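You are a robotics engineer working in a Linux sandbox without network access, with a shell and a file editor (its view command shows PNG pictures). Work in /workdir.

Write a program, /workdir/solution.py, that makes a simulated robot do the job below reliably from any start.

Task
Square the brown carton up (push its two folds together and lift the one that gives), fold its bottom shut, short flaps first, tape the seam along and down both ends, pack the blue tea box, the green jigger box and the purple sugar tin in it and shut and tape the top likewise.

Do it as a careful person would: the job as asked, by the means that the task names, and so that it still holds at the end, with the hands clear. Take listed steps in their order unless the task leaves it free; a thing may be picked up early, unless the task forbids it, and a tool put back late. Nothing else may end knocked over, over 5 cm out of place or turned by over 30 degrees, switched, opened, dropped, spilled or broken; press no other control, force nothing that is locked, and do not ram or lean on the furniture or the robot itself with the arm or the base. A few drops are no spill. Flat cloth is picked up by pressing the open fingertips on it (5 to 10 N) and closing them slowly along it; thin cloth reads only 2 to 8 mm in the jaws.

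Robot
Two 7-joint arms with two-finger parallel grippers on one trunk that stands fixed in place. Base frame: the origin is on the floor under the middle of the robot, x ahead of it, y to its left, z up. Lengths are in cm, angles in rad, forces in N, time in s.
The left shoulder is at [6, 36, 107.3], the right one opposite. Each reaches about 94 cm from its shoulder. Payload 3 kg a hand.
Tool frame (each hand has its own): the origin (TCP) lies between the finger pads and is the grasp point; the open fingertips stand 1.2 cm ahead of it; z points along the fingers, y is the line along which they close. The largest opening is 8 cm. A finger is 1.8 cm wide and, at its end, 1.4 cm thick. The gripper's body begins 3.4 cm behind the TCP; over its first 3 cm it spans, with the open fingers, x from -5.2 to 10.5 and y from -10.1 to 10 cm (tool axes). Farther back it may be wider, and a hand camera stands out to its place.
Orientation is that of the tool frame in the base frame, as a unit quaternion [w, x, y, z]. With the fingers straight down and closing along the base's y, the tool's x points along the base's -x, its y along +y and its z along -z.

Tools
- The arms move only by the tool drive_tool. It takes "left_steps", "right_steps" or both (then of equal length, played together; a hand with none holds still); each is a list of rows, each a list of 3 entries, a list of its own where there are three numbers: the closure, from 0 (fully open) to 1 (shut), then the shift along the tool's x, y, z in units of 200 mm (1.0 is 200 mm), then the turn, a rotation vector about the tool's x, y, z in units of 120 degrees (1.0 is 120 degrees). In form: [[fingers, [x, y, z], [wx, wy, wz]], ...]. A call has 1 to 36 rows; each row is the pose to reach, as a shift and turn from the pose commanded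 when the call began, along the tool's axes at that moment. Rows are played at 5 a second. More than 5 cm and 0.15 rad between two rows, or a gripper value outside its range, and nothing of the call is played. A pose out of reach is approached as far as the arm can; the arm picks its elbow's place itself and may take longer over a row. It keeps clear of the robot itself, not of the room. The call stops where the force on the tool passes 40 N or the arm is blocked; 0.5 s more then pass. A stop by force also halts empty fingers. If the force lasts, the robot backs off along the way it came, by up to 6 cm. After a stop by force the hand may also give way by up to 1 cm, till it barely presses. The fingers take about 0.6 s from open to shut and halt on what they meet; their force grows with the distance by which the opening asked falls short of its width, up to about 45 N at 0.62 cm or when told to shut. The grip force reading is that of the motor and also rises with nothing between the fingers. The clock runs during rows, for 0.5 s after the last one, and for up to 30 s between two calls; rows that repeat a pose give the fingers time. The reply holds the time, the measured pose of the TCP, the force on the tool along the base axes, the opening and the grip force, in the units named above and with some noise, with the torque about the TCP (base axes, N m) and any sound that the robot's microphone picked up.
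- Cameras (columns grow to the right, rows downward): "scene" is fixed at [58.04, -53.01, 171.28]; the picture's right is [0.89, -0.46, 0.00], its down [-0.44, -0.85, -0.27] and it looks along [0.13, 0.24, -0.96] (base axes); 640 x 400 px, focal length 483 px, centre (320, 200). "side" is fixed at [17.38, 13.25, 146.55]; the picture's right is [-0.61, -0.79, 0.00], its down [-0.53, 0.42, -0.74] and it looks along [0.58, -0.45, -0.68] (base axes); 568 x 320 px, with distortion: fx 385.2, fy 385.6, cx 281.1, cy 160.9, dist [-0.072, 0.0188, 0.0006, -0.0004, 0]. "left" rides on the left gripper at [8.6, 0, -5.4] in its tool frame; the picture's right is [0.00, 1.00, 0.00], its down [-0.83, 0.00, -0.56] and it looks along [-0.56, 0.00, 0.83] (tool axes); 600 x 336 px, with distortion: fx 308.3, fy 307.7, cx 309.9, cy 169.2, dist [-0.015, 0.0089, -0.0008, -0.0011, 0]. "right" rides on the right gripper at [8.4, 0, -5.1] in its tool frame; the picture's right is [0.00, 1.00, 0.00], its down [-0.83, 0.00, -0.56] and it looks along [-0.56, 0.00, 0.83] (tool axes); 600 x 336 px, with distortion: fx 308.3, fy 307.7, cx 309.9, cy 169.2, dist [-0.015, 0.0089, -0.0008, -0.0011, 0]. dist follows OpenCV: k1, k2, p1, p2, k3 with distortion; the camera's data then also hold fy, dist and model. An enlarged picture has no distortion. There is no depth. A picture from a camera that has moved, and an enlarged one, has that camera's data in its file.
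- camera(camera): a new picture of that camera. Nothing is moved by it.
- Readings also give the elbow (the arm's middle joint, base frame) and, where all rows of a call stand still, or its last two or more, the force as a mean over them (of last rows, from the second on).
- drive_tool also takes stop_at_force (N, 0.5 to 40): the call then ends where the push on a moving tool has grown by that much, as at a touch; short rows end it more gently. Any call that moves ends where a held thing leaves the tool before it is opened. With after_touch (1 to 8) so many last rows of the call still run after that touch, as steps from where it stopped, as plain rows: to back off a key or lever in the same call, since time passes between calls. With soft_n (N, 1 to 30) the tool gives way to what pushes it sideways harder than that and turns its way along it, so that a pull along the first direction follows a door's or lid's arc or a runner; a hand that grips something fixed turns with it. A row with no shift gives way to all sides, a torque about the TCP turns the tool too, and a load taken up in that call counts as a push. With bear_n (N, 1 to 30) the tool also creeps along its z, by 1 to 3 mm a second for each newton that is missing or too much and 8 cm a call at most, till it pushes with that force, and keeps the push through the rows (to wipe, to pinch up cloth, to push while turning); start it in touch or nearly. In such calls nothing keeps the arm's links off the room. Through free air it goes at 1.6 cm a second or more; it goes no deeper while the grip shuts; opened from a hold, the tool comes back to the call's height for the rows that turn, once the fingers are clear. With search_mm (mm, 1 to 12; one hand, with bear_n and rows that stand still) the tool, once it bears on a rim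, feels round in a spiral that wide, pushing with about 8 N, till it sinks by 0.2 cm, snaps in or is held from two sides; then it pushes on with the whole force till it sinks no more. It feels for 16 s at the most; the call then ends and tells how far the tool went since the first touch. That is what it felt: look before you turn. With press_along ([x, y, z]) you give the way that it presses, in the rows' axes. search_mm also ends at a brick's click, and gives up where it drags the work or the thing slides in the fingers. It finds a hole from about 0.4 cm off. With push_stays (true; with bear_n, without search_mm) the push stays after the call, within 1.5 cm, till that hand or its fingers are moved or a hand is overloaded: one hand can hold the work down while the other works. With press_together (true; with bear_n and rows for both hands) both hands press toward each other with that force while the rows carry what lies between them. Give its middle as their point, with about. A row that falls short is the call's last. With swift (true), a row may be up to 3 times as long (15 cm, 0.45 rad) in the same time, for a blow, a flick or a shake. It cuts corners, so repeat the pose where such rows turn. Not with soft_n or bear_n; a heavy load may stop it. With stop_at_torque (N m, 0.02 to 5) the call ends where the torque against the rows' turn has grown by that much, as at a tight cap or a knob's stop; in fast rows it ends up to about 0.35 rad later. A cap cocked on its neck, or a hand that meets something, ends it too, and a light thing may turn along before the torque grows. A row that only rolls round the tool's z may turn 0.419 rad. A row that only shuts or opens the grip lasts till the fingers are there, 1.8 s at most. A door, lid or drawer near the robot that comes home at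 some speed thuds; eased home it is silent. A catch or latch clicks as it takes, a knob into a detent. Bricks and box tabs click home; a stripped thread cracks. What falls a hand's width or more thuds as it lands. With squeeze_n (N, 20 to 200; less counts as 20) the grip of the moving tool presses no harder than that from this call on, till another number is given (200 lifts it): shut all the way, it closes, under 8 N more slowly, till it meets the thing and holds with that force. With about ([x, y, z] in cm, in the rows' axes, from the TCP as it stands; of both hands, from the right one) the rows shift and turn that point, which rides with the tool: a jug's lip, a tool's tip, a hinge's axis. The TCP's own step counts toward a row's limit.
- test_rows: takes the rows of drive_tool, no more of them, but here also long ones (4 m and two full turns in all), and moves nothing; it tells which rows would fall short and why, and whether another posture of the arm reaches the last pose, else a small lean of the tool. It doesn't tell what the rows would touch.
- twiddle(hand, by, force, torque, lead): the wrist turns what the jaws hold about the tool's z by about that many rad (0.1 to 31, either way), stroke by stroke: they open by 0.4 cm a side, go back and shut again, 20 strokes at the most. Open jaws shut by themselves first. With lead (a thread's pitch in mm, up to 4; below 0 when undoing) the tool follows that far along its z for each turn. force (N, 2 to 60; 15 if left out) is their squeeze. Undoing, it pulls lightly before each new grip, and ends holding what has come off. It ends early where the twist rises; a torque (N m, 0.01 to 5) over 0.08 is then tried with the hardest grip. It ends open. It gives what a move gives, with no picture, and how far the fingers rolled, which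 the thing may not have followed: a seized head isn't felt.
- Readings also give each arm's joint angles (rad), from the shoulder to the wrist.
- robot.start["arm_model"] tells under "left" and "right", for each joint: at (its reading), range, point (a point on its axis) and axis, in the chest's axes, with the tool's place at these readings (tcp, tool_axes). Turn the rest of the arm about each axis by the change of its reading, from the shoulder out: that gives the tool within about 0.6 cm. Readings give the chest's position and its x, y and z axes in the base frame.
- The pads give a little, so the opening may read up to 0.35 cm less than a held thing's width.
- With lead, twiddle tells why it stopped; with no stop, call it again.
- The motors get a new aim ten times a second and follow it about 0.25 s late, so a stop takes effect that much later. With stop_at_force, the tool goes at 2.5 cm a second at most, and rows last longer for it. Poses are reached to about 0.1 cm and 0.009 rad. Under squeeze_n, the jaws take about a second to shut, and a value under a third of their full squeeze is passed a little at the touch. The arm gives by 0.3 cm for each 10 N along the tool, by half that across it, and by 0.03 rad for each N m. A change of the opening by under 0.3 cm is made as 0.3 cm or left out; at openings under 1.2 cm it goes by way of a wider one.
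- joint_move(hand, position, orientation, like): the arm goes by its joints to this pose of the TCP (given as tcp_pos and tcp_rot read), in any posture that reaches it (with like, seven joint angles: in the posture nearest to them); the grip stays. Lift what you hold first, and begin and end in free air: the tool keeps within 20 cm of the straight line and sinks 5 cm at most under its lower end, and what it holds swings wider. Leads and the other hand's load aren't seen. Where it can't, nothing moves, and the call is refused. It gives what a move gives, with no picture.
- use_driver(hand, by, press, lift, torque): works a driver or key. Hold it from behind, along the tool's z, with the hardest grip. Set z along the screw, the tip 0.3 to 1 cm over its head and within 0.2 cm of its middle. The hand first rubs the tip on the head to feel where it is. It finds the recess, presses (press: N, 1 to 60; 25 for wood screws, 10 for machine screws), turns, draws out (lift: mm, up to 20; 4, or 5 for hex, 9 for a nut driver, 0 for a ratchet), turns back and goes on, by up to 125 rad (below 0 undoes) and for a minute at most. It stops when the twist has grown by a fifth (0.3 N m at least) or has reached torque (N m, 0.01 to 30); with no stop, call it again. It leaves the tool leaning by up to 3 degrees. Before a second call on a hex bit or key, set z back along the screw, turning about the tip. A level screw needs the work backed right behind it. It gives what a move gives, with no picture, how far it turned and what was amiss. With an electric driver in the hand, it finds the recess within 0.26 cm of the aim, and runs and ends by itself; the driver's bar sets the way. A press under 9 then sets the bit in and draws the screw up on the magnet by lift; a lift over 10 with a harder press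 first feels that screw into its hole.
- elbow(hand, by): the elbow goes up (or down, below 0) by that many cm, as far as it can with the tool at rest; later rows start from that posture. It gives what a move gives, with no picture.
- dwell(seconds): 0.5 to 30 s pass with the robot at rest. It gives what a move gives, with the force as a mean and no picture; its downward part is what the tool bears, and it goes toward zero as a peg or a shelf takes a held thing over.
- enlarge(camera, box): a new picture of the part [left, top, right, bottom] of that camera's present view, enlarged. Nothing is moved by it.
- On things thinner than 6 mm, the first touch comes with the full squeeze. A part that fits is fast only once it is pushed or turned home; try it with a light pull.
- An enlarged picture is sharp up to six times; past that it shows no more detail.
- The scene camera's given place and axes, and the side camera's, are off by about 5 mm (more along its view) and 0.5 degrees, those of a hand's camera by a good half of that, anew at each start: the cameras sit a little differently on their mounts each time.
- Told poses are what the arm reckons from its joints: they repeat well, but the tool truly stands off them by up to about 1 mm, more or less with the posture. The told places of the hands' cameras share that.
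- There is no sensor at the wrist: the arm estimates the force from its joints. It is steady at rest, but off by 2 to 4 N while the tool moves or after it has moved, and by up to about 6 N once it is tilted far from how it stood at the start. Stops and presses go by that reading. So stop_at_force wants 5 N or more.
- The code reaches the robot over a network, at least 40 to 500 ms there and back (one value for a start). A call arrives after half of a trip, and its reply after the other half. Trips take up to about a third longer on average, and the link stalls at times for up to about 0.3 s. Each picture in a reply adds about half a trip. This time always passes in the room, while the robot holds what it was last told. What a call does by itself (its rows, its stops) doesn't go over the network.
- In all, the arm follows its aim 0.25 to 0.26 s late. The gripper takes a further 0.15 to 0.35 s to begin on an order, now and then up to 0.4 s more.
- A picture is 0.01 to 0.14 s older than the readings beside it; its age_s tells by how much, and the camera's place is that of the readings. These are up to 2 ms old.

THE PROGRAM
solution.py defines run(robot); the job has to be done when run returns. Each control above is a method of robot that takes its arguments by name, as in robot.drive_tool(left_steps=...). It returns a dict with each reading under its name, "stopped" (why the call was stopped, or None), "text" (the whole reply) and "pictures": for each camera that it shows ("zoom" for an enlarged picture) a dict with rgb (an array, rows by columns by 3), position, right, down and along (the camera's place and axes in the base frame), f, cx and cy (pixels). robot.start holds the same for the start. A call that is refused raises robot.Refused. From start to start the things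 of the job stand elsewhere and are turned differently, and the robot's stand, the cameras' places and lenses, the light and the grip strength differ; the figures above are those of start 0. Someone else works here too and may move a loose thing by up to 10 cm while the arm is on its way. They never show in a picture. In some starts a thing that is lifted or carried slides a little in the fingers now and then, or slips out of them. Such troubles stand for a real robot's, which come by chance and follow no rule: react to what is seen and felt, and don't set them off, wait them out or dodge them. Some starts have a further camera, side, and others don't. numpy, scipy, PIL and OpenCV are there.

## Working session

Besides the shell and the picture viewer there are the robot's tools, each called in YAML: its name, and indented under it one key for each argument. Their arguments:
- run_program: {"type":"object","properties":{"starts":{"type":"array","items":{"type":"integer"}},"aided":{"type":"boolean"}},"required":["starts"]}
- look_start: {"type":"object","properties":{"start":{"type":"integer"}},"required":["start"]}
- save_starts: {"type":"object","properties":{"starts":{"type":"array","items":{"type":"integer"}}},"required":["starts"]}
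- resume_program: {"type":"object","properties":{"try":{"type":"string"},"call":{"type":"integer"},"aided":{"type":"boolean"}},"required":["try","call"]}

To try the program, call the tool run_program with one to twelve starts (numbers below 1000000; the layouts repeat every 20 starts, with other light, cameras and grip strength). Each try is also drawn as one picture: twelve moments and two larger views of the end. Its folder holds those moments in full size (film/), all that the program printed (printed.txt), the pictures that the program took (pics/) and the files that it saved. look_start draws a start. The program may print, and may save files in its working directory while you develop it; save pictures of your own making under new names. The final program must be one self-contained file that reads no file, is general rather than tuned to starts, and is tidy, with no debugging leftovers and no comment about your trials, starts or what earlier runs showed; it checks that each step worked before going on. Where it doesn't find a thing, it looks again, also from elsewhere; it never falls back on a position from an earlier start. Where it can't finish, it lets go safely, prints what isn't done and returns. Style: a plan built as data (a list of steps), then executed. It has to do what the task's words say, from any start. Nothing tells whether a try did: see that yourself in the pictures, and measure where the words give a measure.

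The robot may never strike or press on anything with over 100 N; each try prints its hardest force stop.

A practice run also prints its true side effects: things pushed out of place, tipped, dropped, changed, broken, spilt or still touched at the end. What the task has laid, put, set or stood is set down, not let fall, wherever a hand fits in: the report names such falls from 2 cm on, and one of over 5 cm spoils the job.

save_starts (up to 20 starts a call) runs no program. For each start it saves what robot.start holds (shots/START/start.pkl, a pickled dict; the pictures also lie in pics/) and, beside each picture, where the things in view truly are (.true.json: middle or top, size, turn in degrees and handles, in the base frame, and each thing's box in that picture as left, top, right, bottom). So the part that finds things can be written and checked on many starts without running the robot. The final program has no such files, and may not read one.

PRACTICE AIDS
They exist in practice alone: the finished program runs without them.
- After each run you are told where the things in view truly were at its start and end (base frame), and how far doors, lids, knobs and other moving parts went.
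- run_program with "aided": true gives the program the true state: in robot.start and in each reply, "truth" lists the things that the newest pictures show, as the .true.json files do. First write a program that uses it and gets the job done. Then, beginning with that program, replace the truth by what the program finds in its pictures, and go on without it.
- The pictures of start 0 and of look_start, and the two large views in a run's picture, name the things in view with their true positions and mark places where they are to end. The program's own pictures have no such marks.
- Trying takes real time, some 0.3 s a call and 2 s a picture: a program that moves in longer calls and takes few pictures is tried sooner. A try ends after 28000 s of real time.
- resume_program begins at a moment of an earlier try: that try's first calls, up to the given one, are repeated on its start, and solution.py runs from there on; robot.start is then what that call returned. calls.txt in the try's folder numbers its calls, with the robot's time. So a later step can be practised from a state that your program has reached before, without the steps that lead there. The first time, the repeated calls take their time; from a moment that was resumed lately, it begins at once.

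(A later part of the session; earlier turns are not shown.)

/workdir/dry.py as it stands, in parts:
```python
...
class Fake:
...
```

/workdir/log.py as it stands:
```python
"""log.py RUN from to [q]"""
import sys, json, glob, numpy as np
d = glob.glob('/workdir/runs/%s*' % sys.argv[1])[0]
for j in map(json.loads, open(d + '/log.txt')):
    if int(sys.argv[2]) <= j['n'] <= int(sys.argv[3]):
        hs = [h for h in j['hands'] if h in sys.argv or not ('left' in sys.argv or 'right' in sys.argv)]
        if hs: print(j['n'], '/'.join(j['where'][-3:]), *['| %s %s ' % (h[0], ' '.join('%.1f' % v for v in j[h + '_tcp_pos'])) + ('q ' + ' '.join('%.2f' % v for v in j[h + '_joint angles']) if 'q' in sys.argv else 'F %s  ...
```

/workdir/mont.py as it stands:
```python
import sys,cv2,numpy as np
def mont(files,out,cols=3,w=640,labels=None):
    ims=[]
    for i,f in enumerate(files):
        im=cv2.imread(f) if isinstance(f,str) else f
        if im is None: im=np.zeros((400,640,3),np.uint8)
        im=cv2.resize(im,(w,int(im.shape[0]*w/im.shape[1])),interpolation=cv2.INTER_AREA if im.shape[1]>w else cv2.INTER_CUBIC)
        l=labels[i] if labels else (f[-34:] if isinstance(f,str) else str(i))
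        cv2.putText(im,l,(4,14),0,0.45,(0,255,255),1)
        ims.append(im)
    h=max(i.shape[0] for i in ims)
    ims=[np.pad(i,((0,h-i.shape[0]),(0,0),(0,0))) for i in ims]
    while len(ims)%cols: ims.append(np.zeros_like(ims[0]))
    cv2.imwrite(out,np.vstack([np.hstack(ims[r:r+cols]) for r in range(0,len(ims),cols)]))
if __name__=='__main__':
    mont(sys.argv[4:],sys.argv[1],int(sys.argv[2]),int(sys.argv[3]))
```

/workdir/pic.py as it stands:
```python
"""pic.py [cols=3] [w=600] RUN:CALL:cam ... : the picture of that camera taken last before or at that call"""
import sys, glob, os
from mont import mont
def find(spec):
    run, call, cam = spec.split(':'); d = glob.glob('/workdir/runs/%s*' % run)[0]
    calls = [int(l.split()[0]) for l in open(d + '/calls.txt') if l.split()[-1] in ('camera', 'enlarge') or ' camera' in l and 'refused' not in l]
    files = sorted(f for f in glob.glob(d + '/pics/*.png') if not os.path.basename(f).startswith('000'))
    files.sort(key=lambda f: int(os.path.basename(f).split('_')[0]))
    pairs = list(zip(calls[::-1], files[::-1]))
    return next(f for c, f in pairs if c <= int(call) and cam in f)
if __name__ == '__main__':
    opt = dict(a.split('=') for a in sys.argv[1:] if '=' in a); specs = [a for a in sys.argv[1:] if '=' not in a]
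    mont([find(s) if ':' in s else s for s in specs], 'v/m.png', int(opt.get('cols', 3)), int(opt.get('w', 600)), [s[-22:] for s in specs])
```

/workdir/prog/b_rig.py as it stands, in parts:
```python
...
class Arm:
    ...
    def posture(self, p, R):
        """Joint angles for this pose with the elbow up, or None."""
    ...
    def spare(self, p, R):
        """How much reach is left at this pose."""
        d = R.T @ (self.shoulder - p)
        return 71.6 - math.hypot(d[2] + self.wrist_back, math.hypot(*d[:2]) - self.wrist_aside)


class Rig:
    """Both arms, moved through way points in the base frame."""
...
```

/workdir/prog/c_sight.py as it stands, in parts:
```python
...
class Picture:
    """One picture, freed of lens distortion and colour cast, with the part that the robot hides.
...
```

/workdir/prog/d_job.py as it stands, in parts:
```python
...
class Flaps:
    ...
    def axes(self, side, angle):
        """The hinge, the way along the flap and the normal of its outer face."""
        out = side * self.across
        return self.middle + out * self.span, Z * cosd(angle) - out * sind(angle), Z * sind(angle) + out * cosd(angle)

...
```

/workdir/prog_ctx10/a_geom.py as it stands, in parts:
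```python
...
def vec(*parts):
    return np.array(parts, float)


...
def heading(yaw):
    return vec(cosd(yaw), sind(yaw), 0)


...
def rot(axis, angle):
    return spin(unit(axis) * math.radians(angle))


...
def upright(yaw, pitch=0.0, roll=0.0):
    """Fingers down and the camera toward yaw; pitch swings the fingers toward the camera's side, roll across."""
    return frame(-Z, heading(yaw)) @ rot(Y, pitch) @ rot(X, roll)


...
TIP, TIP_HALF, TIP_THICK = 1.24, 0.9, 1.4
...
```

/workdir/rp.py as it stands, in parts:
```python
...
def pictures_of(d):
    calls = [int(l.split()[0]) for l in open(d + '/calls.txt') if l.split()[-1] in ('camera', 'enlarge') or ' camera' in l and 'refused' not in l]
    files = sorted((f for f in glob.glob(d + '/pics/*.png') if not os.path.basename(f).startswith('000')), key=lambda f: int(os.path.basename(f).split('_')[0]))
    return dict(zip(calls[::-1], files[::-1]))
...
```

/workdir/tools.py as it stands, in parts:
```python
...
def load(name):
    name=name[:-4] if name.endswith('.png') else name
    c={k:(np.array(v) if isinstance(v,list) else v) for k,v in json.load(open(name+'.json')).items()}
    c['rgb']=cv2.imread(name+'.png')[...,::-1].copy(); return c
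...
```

View /workdir/v/m.png

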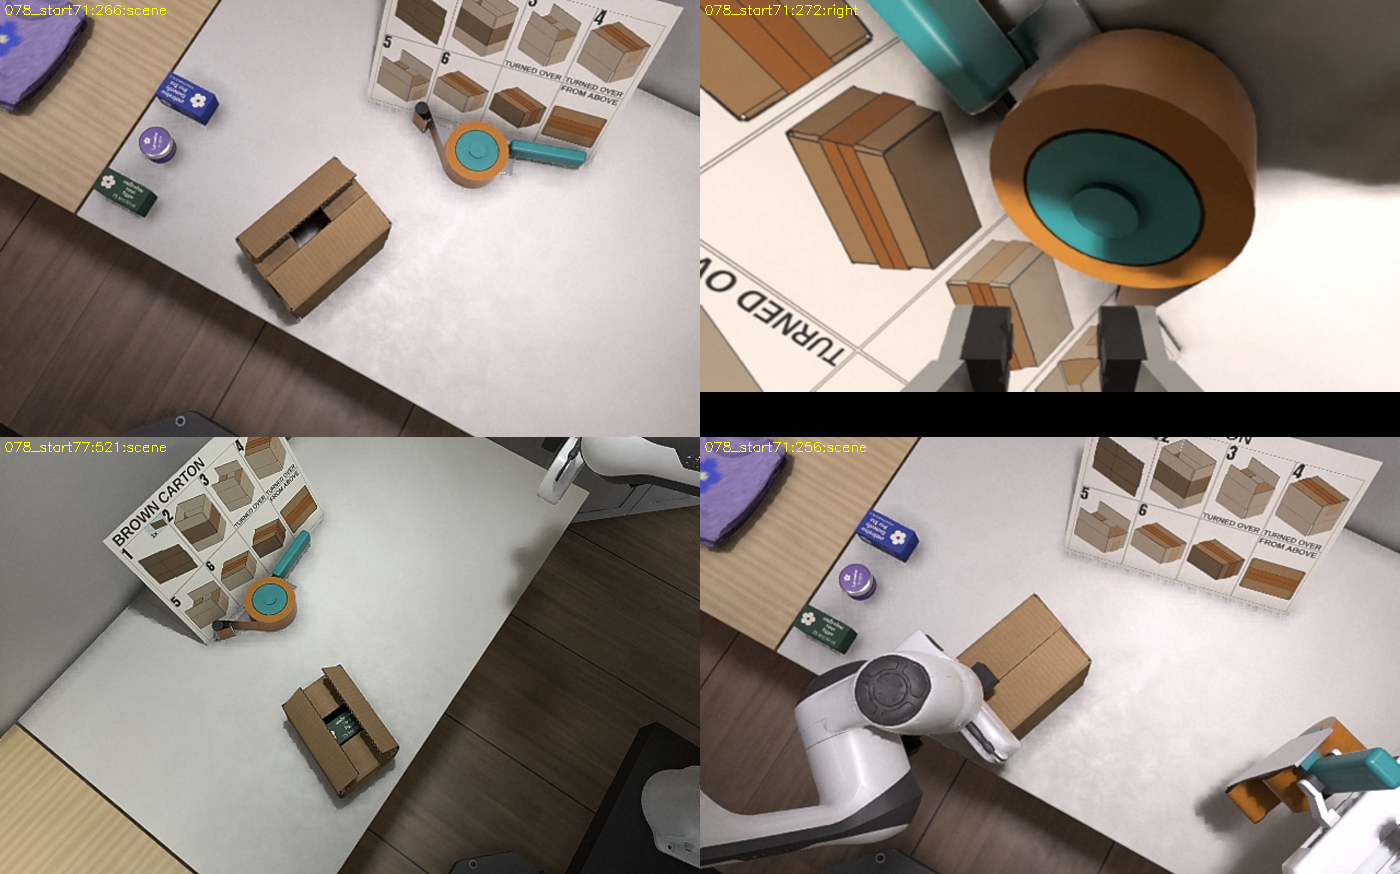

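```bash
cd /workdir && python3 pic.py 078_start75:244:right 078_start75:260:right 078_start75:266:right 078_start79:217:right 078_start79:234:right 078_start79:240:right 078_start65:234:right 078_start65:251:right 078_start65:257:right cols=3 w=600
```

```text
(no output)
```

View /workdir/v/m.png

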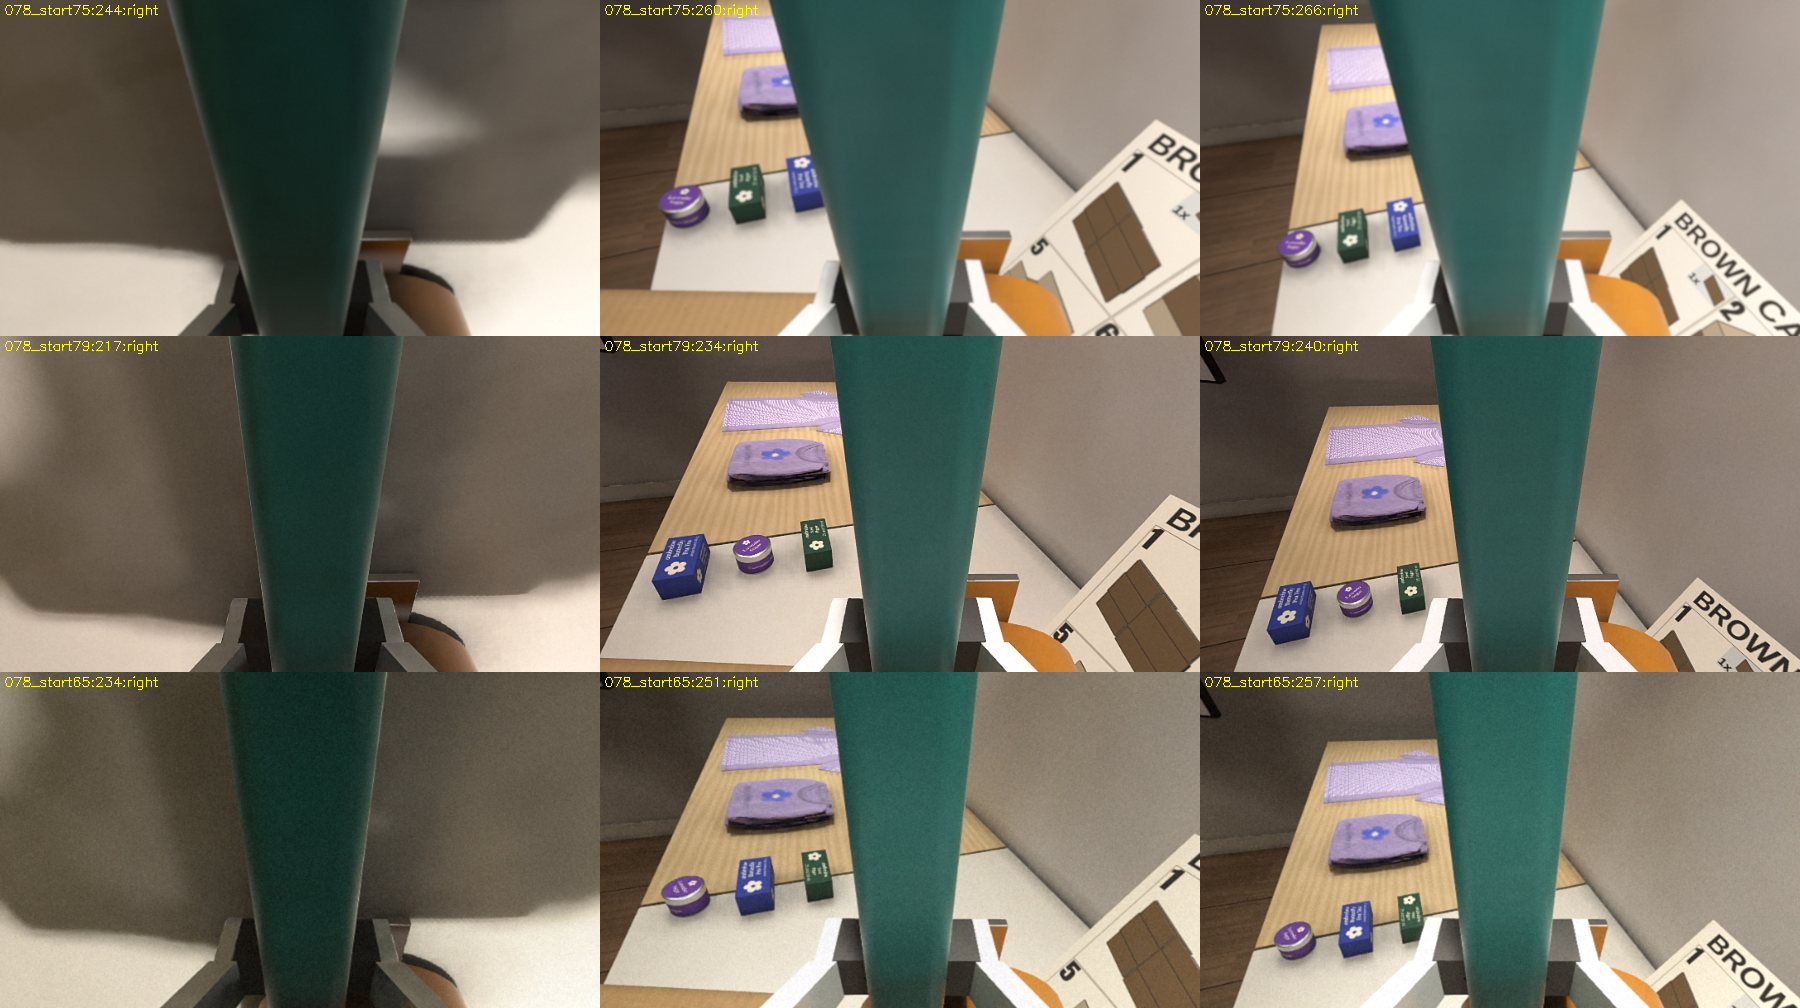

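```bash
cd /workdir && cat hd.py; python3 log.py 073_start40 160 600 right | grep -n "take_gun\|grip_handle/jaws\|lay_gun\|stopped" | cut -c1-150 | head -30; grep -n "carton\|taped" runs/073_start40/sight.txt | tail -12 | cut -c1-80
```

```text
"""hd.py RUNPREFIX...: the handle's line in the right hand's frame at each taping"""
from rp import *
def line(P, p, R):
    teal = (P.hue > 140) & (P.hue < 205) & (P.chroma > .2)
    rows = np.arange(20, 230, 10); W = teal[rows].sum(axis=1)
    depth = P.focal[0] * 2.2 / W
    pts = (P.position + depth[:, None] * (P.axes[2] + ((rows - P.centre[1]) / P.focal[1])[:, None] * P.axes[1]) - p) @ R
    k = np.polyfit(pts[:, 0], pts[:, 2], 1)
    return np.degrees(np.arctan(k[0])), k[1], np.std(pts[:, 2] - np.polyval(k, pts[:, 0])), pts[0, 0], pts[-1, 0], W[0], W[-1]
if __name__ == '__main__':
  for pre in sys.argv[1:]:
    for d in sorted(glob.glob('runs/%s*' % pre)):
        L = [j for j in map(json.loads, open(d + '/log.txt'))]
        for a, j in zip(L, L[1:]):
            if 'lay_tape' in a['where'] and 'approach' in a['where'] and 'hold_down' in j['where']:
                r, S = replay(d[5:], j['n'] - 1); P = S.pictures[-1]
                print(d[5:], j['n'] - 1, 'g%.0f' % j['right_gripper_force'], 'tilt', r.state['tilt'], np.round(line(P, *S.rig.pose('right')), 2))
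59:264 take_gun/find_gun/rise | r 64.6 -23.5 104.0 F -2 -1 1 w7.24  
60:265 take_gun/find_gun/travel | r 58.2 -60.0 108.1 F -1 -2 1 w6.44  
63:276 tape_seam/take_gun/grip_handle | r 71.3 -72.8 81.6 F -0 -3 -0 w5.63  
64:277 tape_seam/take_gun/grip_handle | r 71.3 -72.8 77.1 F -1 -2 2 w5.63  
65:278 take_gun/grip_handle/jaws | r 71.3 -72.8 77.1 F -2 -1 1 w2.20  
66:279 tape_seam/take_gun | r 68.3 -46.7 112.6 F -0 -1 -2 w2.20  
67:280 tape_seam/take_gun | r 68.1 -45.7 114.7 F 0 -0 -2 w2.20  
79:310 tape_seam/lay_gun_down | r 68.2 -46.3 113.5 F -1 -0 6 w0.00 thud stopped in row 19 (right hand): the held thing lef
81:316 take_gun/find_gun/travel | r 58.0 -60.0 108.0 F -1 -2 1 w6.43  
84:327 take_gun/find_gun/pull_gun | r 73.5 -50.5 83.2 F -2 -1 2 w2.43  
85:328 take_gun/find_gun/pull_gun | r 73.5 -50.5 81.1 F -2 -2 2 w2.43  stopped in row 11 (right hand): the force on the t
89:332 take_gun/find_gun/rise | r 59.6 -48.5 103.9 F -0 -2 1 w2.43  
90:333 take_gun/find_gun/travel | r 58.0 -60.1 107.9 F -2 -1 1 w6.43  
95:346 swing_gun/grip_handle/jaws | r 76.8 -50.3 77.0 F 1 0 -0 w2.21  
96:347 take_gun/find_gun/swing_gun | r 57.9 -50.6 103.8 F -1 -2 -3 w2.20  
99:350 take_gun/find_gun/swing_gun | r 73.3 -61.8 109.0 F 1 -2 -4 w2.20  
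100:351 take_gun/find_gun/swing_gun | r 71.0 -57.8 102.2 F 1 -3 4 w2.20  
101:352 take_gun/find_gun/swing_gun | r 68.5 -53.6 98.5 F 0 -0 2 w2.20  
102:353 take_gun/find_gun/swing_gun | r 66.5 -50.2 94.1 F -2 -1 0 w2.20  
103:354 take_gun/find_gun/swing_gun | r 65.1 -47.7 88.8 F -1 -2 -0 w2.20  
104:355 take_gun/find_gun/swing_gun | r 64.2 -46.0 83.1 F -1 -3 0 w2.20  
105:356 take_gun/find_gun/swing_gun | r 63.8 -45.5 77.0 F -1 -3 -1 w2.20  
107:358 take_gun/find_gun/rise | r 63.7 -45.5 104.0 F -1 -0 0 w5.60  
108:359 take_gun/find_gun/travel | r 58.0 -60.1 107.9 F -2 0 -0 w6.41  
111:370 tape_seam/take_gun/grip_handle | r 68.5 -54.9 81.4 F -1 -2 1 w5.60  
112:371 tape_seam/take_gun/grip_handle | r 68.5 -54.9 76.8 F -0 -2 2 w5.60  
113:372 take_gun/grip_handle/jaws | r 68.5 -54.9 76.8 F -0 -2 2 w2.20  
114:373 tape_seam/take_gun | r 67.8 -45.9 114.7 F -0 0 -1 w2.20  
125:402 tape_seam/lay_gun_down | r 69.0 -53.1 98.8 F -1 -0 -1 w2.20  
126:403 tape_seam/lay_gun_down | r 68.5 -51.0 96.3 F -2 -0 3 w0.00  stopped in row 6 (right hand): the held thing left
43:  #226 carton  (66.53, -9.02, -85.3 deg) [0.93 0.64] err -0.0 -0.0 -0 reck -0
45:  #235 carton  (66.57, -9.03, -85.1 deg) [0.97 0.81] err +0.0 -0.0 -0 reck -0
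46:  #245 carton  (66.56, -9.04, -20.1 deg) [0.98 0.93] err +0.1 +0.1 -0 reck +0
48:  #251 carton  (66.59, -9.12, -20.1 deg) [0.98 0.88] err +0.1 +0.0 -0 reck +0
49:  #263 carton  (66.62, -9.17, -20.3 deg) [0.93 0.91] err +0.1 -0.1 -0 reck +0
52:  #263 carton  (66.62, -9.17, -20.3 deg) [0.93 0.91] err +0.1 -0.1 -0 reck +0
56:  #285 carton  (66.64, -9.13, -20.3 deg) [0.98 0.84] err +0.2 -0.1 -0 reck +0
58:  #315 taped   [0.66 0.69 0.00 0.20]    0.0s
65:  #378 carton  (66.68, -9.10, -20.3 deg) [0.97 0.89] err +0.1 -0.2 -0 reck +0
67:  #410 taped   [1.00 1.00 0.00 0.20]    0.0s
68:  #414 carton  (66.72, -9.12, -20.3 deg) [0.98 0.97] err +0.0 +0.0 -0 reck -0
69:  #418 taped   [1.00 1.00 0.00 0.20]    0.0s
```

```bash
cd /workdir && python3 pic.py 073_start40:285:right 073_start40:378:right 073_start40:285:scene 073_start40:378:scene cols=2 w=700; cat rp.py | head -50
```

```text
"""replay a look: rp.py RUN CALL  (form, place from sight.txt/states.txt)"""
import sys, glob, json, os, re, pickle, copy
from st import *
def pictures_of(d):
    calls = [int(l.split()[0]) for l in open(d + '/calls.txt') if l.split()[-1] in ('camera', 'enlarge') or ' camera' in l and 'refused' not in l]
    files = sorted((f for f in glob.glob(d + '/pics/*.png') if not os.path.basename(f).startswith('000')), key=lambda f: int(os.path.basename(f).split('_')[0]))
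    return dict(zip(calls[::-1], files[::-1]))
class Replay:
    class Refused(Exception): pass
    def __init__(s, run, call):
        s.d = d = glob.glob('/workdir/runs/%s*' % run)[0]; k = int(d.split('start')[-1])
        s.start = dict(pickle.load(open('/workdir/shots/%d/start.pkl' % (k % 20), 'rb')))
        for j in map(json.loads, open(d + '/log.txt')):
            if j['n'] <= call: s.start.update({a: b for a, b in j.items() if a.startswith(HANDS)})
        P = pictures_of(d); s.pics = {}
        for c in range(call, call - 4, -1):
            if c in P:
                cam = P[c].split('_')[-1][:-4]
                if cam in s.pics: break
                s.pics[cam] = dict(json.load(open(P[c][:-4] + '.json')), rgb=cv2.imread(P[c])[..., ::-1].copy())
                if cam == 'scene': break
        S = [json.loads(l) for l in open(d + '/states.txt')]
        s.state = [j for j in S if j['call'] < call][-1]
        s.white = {c: v and np.array(v) for c, v in S[-1]['white'].items()}
    def camera(s, camera):
        if camera not in s.pics: raise s.Refused()
        return dict(s.start, pictures={camera: s.pics[camera]})
def replay(run, call):
    r = Replay(run, call); S = Sight(Rig(r)); S.white = dict(r.white); S.edge = r.state['edge']; S.look(); return r, S
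def outline(im, P, solids, col):
    for s in solids:
        m = P.draw([s]).astype(np.uint8); cv2.drawContours(im, cv2.findContours(m, cv2.RETR_LIST, cv2.CHAIN_APPROX_NONE)[0], -1, col, 1)
def show(r, S, shapes, votes=None):
    ims = []; E = votes or S.board(S.pictures, Place(67,-9,0))
    for cam, P, v in zip([c for c in S.white], S.pictures, E.votes):
        im = r.pics[cam]['rgb'][..., ::-1].astype(np.float32) * .75
        im[..., 1] += 90 * np.maximum(v, 0); im[..., 2] += 90 * np.maximum(-v, 0); im[..., 0] += 70 * ~P.free
        im = np.ascontiguousarray(np.clip(im, 0, 255).astype(np.uint8))
        for sh, col in zip(shapes, ((0, 255, 255), (255, 0, 255))): outline(im, P, sh, col)
        ims.append(im)
    return ims
def truth_at(d, call):
    for l in open(d + '/sight.txt'):
        if l.startswith('  #%d carton' % call):
            p = [float(v) for v in re.search(r'\(([-\d.]+), ([-\d.]+), ([-\d.]+) deg', l).groups()]
            e = re.search(r'err (\S+) (\S+) (\S+)', l); k = re.search(r'reck (\S+) (\S+) (\S+)', l)
            t = np.array(p) - ([float(v) for v in e.groups()] if e else 0)
            return Place(*t), Place(*(t + ([float(v) for v in k.groups()] if k else 0))), Place(*p)
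if __name__ == '__main__':
    ims = []
```

View /workdir/v/m.png

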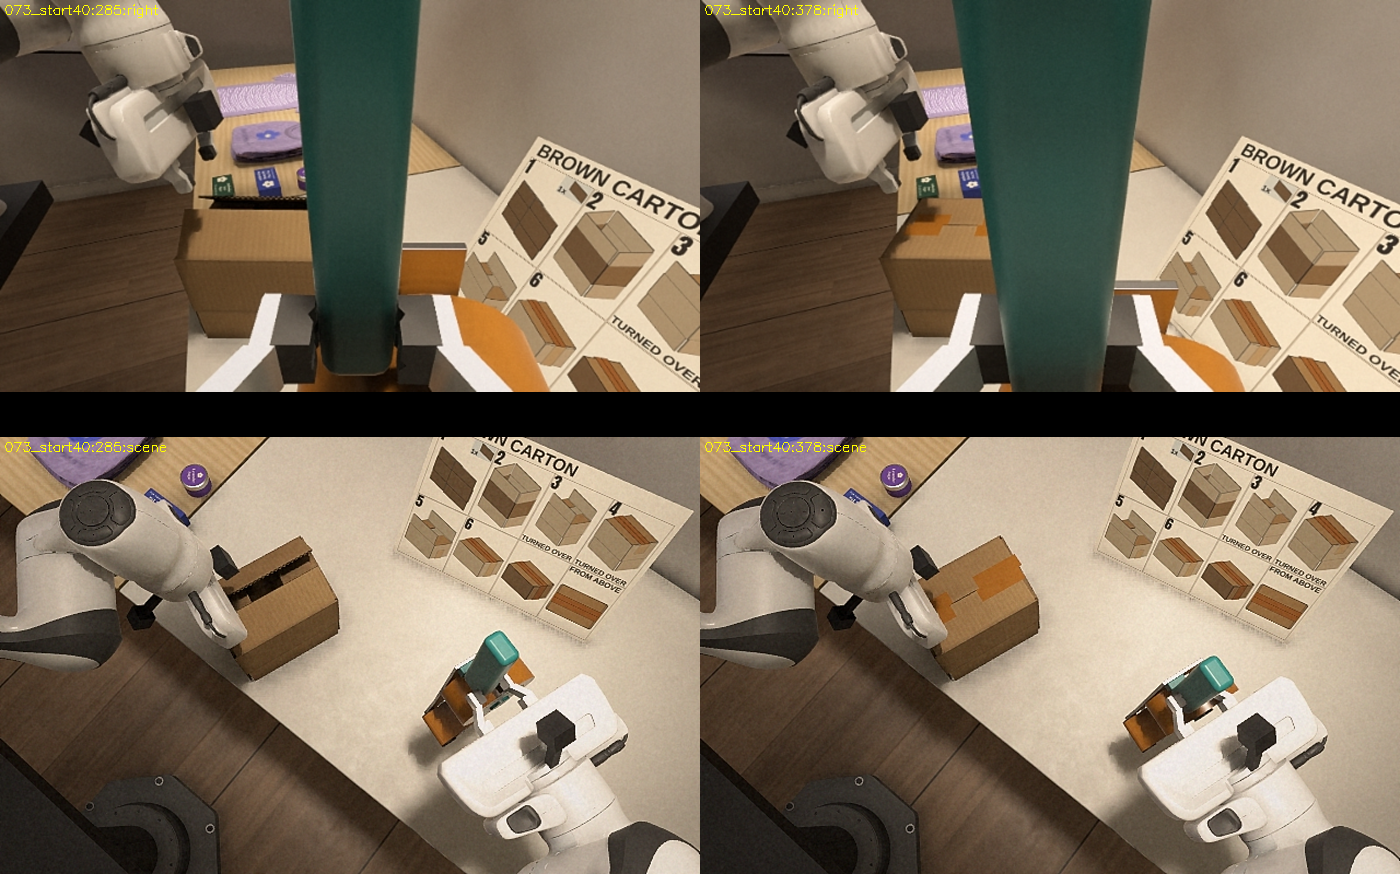

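```bash
cd /workdir && cat > hd2.py <<'E'
"""hd2.py RUNPREFIX...: handle depth in every right picture taken while the gun is held"""
from rp import *
def seat(P, p, R, tilt):
    teal = (P.hue > 140) & (P.hue < 205) & (P.chroma > 0.15)
    rows = np.arange(20, 230)
    mid = int(P.centre[0])
    W = np.argmin(teal[rows, mid:], axis=1) + np.argmin(teal[rows, mid - 1::-1], axis=1)
    rays = P.axes[2] + np.outer((rows - P.centre[1]) / P.focal[1], P.axes[1])
    pts = (P.position + rays * (P.focal[0] * 2.2 / np.maximum(W, 1))[:, None] - p) @ R @ rot(Y, tilt).T
    return [np.median(part[:, 2]) for part in np.array_split(pts, 3)] + [np.median(pts[:, 2])]
for pre in sys.argv[1:]:
    for d in sorted(glob.glob('runs/%s*' % pre)):
        L = [j for j in map(json.loads, open(d + '/log.txt'))]; S = [json.loads(l) for l in open(d + '/states.txt')]
        out = []
        for c, f in sorted(pictures_of(d).items()):
            if 'right' not in f: continue
            j = [j for j in L if j['n'] <= c]
            if not j or not (2 < j[-1]['right_width'] < 2.5) or not any('gun' in w or 'tape' in w for w in j[-1]['where']) or 'pull_gun' in j[-1]['where']: continue
            j = j[-1]; data = dict(json.load(open(f[:-4] + '.json')), rgb=cv2.imread(f)[..., ::-1].copy())
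            w = S[-1]['white']['right']; P = Picture(data, [], w and np.array(w)); q = j['right_tcp_rot']
            v = seat(P, np.array(j['right_tcp_pos']), Rotation.from_quat([*q[1:], q[0]]).as_matrix(), S[-1]['tilt'] or (-8 if d.endswith(('75', '55')) else 0))
            out.append('%s%.1f/%.1f/%.1f' % ('| ' if 'jaws' in j['where'] else '', *v[:3]) if 'v' in sys.argv else '%s%.2f' % ('| ' if 'jaws' in j['where'] else '', v[3]))
        print(d[5:], S[-1]['tilt'], ' '.join(out))
E
python3 hd2.py 078 073 069
```

```text
078_start60 0 | -1.35 -1.40 -1.39 -1.44 -1.34 | -1.44 -1.50 -1.52 -1.54 -1.50
078_start61 0 | -1.44 -1.48 -1.44 -1.44 -1.42 | -1.49 -1.53 -1.51 -1.47 -1.62
078_start64 0 | -0.29 -0.13 -0.16 -0.10 -0.18 | -0.31 -0.30 -0.29 -0.25 -0.27
078_start65 0 | -0.71 -0.21 -0.23 -0.27 | -0.82 -0.47 -0.48 -0.53 -0.52 | -0.86 -0.54 -0.47 -0.49 -0.57
078_start66 0 | -0.58 -0.49 -0.44 -0.47 -0.53 | -0.82 -0.69 -0.73 | -0.63 -0.52 -0.55 -0.57 -0.59
078_start67 0 | -1.52 -1.54 -1.55 -1.59 -1.69 | -1.39 -1.44 -1.43 -1.42 -1.51
078_start68 0 | -0.91 -1.07 -1.08 -1.10 -1.04 | -0.96 -1.04 -1.06 -0.99 -1.12
078_start71 0 | -1.28 -1.28 -1.25
078_start75 0 | -0.87 -1.03 -1.05 -1.07 | -0.91 -1.04 -1.07 -1.09 | -0.90 -1.13 -1.06 -1.09 | -1.00 -1.08 -1.09 -1.12
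078_start77 0 | -0.72 1.68 1.67 1.68 1.75 | -0.63 -0.62 -0.62
078_start78 0 | -0.98 -1.03 -0.98 -0.96 -0.96 | -0.89 -1.04 -1.02 -0.97 -1.15
078_start79 0 | -0.91 -0.93 -0.90 -0.93 | -0.96 -0.93 -0.90 -0.91 | -0.87 -0.94 -0.94 -0.89 | -0.93
073_start40 0 1.36 -0.86
073_start41 0 
073_start42 -4 -1.36 -1.32
073_start43 0 -1.09 -1.10
073_start44 0 -1.30 -1.31 -1.34
073_start55 -8 -1.28 -1.30
069_start10 0 -0.70 -0.75
069_start12 0 -1.57 -1.67
069_start13 0 -0.46 -0.46
069_start14 0 -1.18 -1.09
069_start16 0 -1.19 -1.15
```

```bash
cd /workdir && python3 hd2.py 078_start77 073_start40 078_start65 v; python3 pic.py 078_start77:201:right 078_start77:219:right 078_start77:217:scene 078_start77:253:scene cols=2 w=700; python3 log.py 078_start77 198 245 right | cut -c1-120; grep taped runs/078_start77/sight.txt
```

```text
078_start77 0 | -0.7/-0.7/-0.7 1.8/1.7/1.5 1.8/1.7/1.5 1.7/1.7/1.5 1.9/1.8/1.6 | -0.6/-0.6/-0.6 -0.6/-0.6/-0.6 -0.6/-0.6/-0.6
073_start40 0 1.4/1.4/1.3 -0.9/-0.9/-0.8
078_start65 0 | -0.7/-0.7/-0.6 -0.2/-0.2/-0.2 -0.2/-0.2/-0.2 -0.3/-0.3/-0.3 | -0.8/-0.8/-0.8 -0.5/-0.5/-0.4 -0.5/-0.5/-0.4 -0.6/-0.5/-0.5 -0.6/-0.5/-0.5 | -0.9/-0.9/-0.8 -0.6/-0.5/-0.5 -0.5/-0.5/-0.5 -0.5/-0.5/-0.5 -0.6/-0.6/-0.5
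198 tape_seam/take_gun/grip_handle | r 70.7 -67.6 81.4 F 0 1 -1 w5.61  
199 take_gun/grip_handle/descend | r 70.6 -67.5 76.9 F 0 1 1 w5.61  
200 take_gun/grip_handle/jaws | r 70.6 -67.5 76.8 F 0 0 1 w2.21  
202 tape_seam/take_gun | r 68.0 -45.8 114.6 F 2 -1 -5 w2.19  
218 tape_seam/lay_tape/roll | r 80.6 -14.4 105.1 F 1 -1 -2 w2.19  
220 tape_seam/lay_tape/roll | r 75.8 -12.6 112.0 F 1 -1 -6 w2.19 rip, rip 
221 tape_seam/lay_tape/roll | r 75.8 -12.6 111.4 F 1 -2 9 w2.19 rip 
222 tape_seam/lay_tape/roll | r 73.7 -11.8 111.4 F 4 -2 12 w2.19 rip 
225 tape_seam/lay_tape/roll | r 54.0 -4.4 108.6 F 3 -2 4 w2.21 rip, rip, rip, rip 
226 tape_seam/lay_tape/roll | r 49.1 -2.6 107.3 F 3 -1 3 w2.21 rip 
233 tape_seam/lay_tape/roll | r 45.2 -1.1 101.0 F -4 0 -4 w2.30 rip, rip, rip 
234 tape_seam/lay_tape/roll | r 45.2 -1.0 99.1 F -5 1 -4 w2.30  
235 tape_seam/lay_tape/roll | r 39.5 1.0 102.8 F 1 -2 -4 w2.19 snap 
238 tape_seam/lay_tape/roll | r 54.9 -4.8 115.5 F 1 0 -3 w2.19  
240 tape_seam/lay_gun_down | r 69.1 -53.1 98.9 F 2 -0 -4 w2.19  
241 tape_seam/lay_gun_down | r 68.1 -47.8 93.1 F 1 -1 0 w2.19  
242 tape_seam/lay_gun_down | r 71.1 -67.4 78.5 F -2 4 20 w2.19  
243 tape_seam/lay_gun_down/shift | r 71.1 -67.4 78.5 F -4 6 23 w2.19  
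244 tape_seam/lay_gun_down/jaws | r 71.2 -67.6 78.5 F 1 0 -0 w5.59  
245 lay_gun_down/rest/rise | r 70.7 -67.5 100.9 F 1 0 0 w5.59  
  #254 taped   [0.00 1.00 0.00 0.20]    0.0s
```

View /workdir/v/m.png

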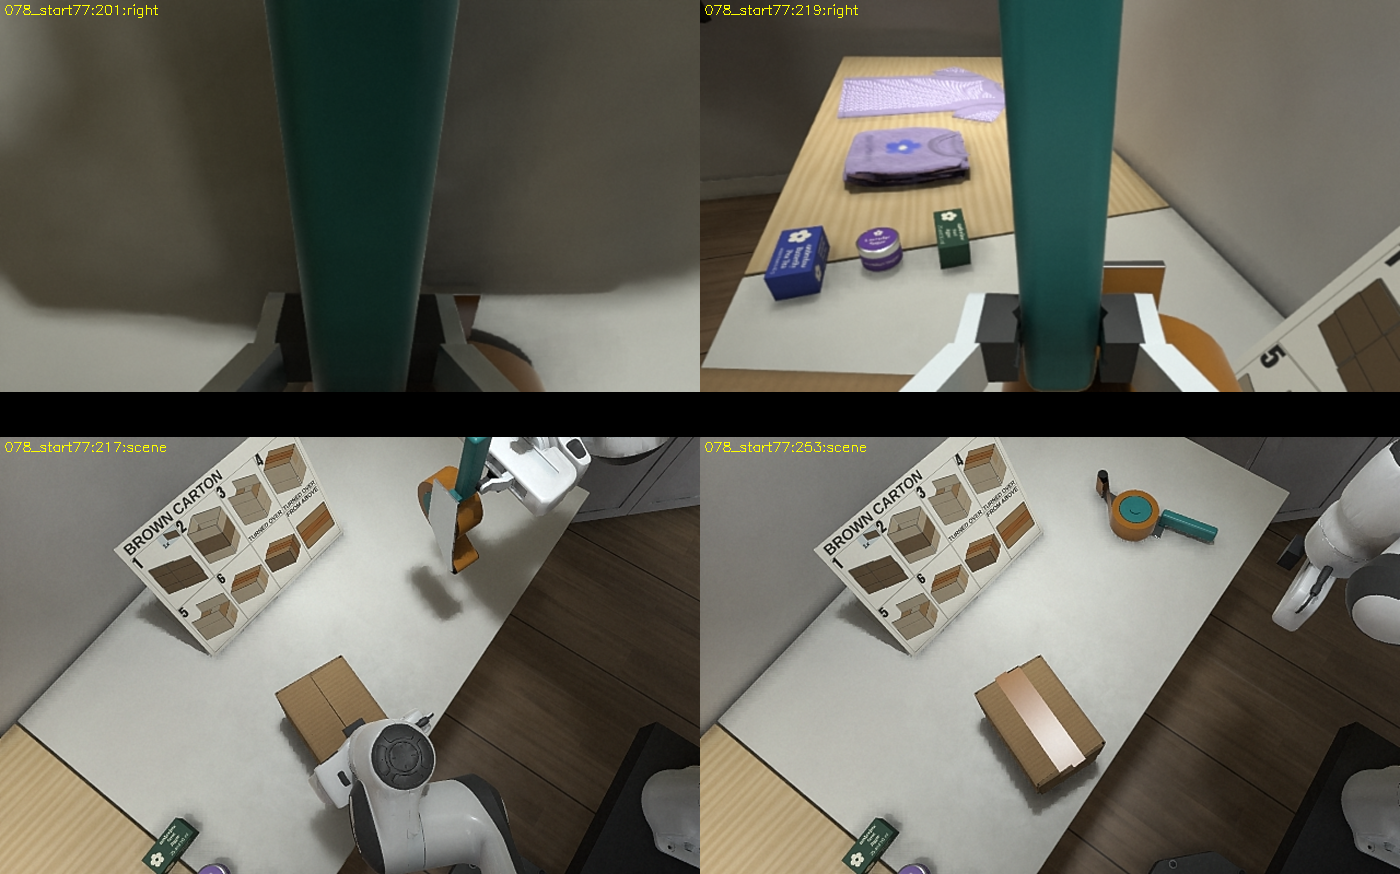

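```bash
cd /workdir
python3 - <<'E'
import sys; sys.argv=['x']
from dry import *
r = Fake(11); rig = Rig(r); A = rig.arm['right']
print(A.shoulder, A.wrist_back, A.wrist_aside)
for z in (80.3, 85.8):
  for l in (0, 12, 24, 32, 40, 48, 56, 64, 72):
    out = []
    for b, dy in ((8, 0), (8, -90), (8, 180), (-15, 0), (20, 0)):
        best = 0
        for d in np.arange(70, 96, .25):
            R = rot(heading(b + 90), -l) @ upright(b + dy); tip = A.shoulder * (1, 1, 0) + heading(b) * d + Z * (z - TIP)
            p = tip - R @ vec(-TIP_HALF * (dy == 0), 0, TIP)
            if A.spare(p, R) > .4 and A.posture(p, R) is not None: best = d
        out.append(best)
    print(z, l, out)
E
```

```text
[  5.99 -36.02 107.28] 20.704840059082734 8.808319824336705
80.3 0 [np.float64(78.75), np.float64(79.5), np.float64(79.5), np.float64(78.75), np.float64(78.75)]
80.3 12 [np.float64(83.0), np.float64(83.75), np.float64(83.75), np.float64(83.0), np.float64(83.0)]
80.3 24 [np.float64(86.25), np.float64(87.0), np.float64(87.0), np.float64(86.25), np.float64(86.25)]
80.3 32 [np.float64(88.0), np.float64(88.75), np.float64(88.75), np.float64(88.0), np.float64(88.0)]
80.3 40 [np.float64(89.25), np.float64(89.75), np.float64(89.75), np.float64(89.25), np.float64(89.25)]
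80.3 48 [np.float64(90.0), np.float64(90.5), np.float64(90.5), np.float64(90.0), np.float64(90.0)]
80.3 56 [np.float64(90.0), np.float64(90.25), np.float64(90.25), np.float64(90.0), np.float64(90.0)]
80.3 64 [np.float64(89.5), np.float64(88.5), np.float64(89.5), np.float64(89.5), np.float64(89.5)]
80.3 72 [0, 0, 0, 0, 0]
85.8 0 [np.float64(79.0), np.float64(80.0), np.float64(80.0), np.float64(79.0), np.float64(79.0)]
85.8 12 [np.float64(83.25), np.float64(84.25), np.float64(84.25), np.float64(83.25), np.float64(83.25)]
85.8 24 [np.float64(87.0), np.float64(87.75), np.float64(87.75), np.float64(87.0), np.float64(87.0)]
85.8 32 [np.float64(89.0), np.float64(89.75), np.float64(89.75), np.float64(89.0), np.float64(89.0)]
85.8 40 [np.float64(90.5), np.float64(91.0), np.float64(91.0), np.float64(90.5), np.float64(90.5)]
85.8 48 [np.float64(91.25), np.float64(91.75), np.float64(91.75), np.float64(91.25), np.float64(91.25)]
85.8 56 [np.float64(91.75), np.float64(92.0), np.float64(92.0), np.float64(91.75), np.float64(91.75)]
85.8 64 [np.float64(91.25), np.float64(91.5), np.float64(91.5), np.float64(91.25), np.float64(91.25)]
85.8 72 [np.float64(90.5), 0, np.float64(90.5), np.float64(90.5), np.float64(90.5)]
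```

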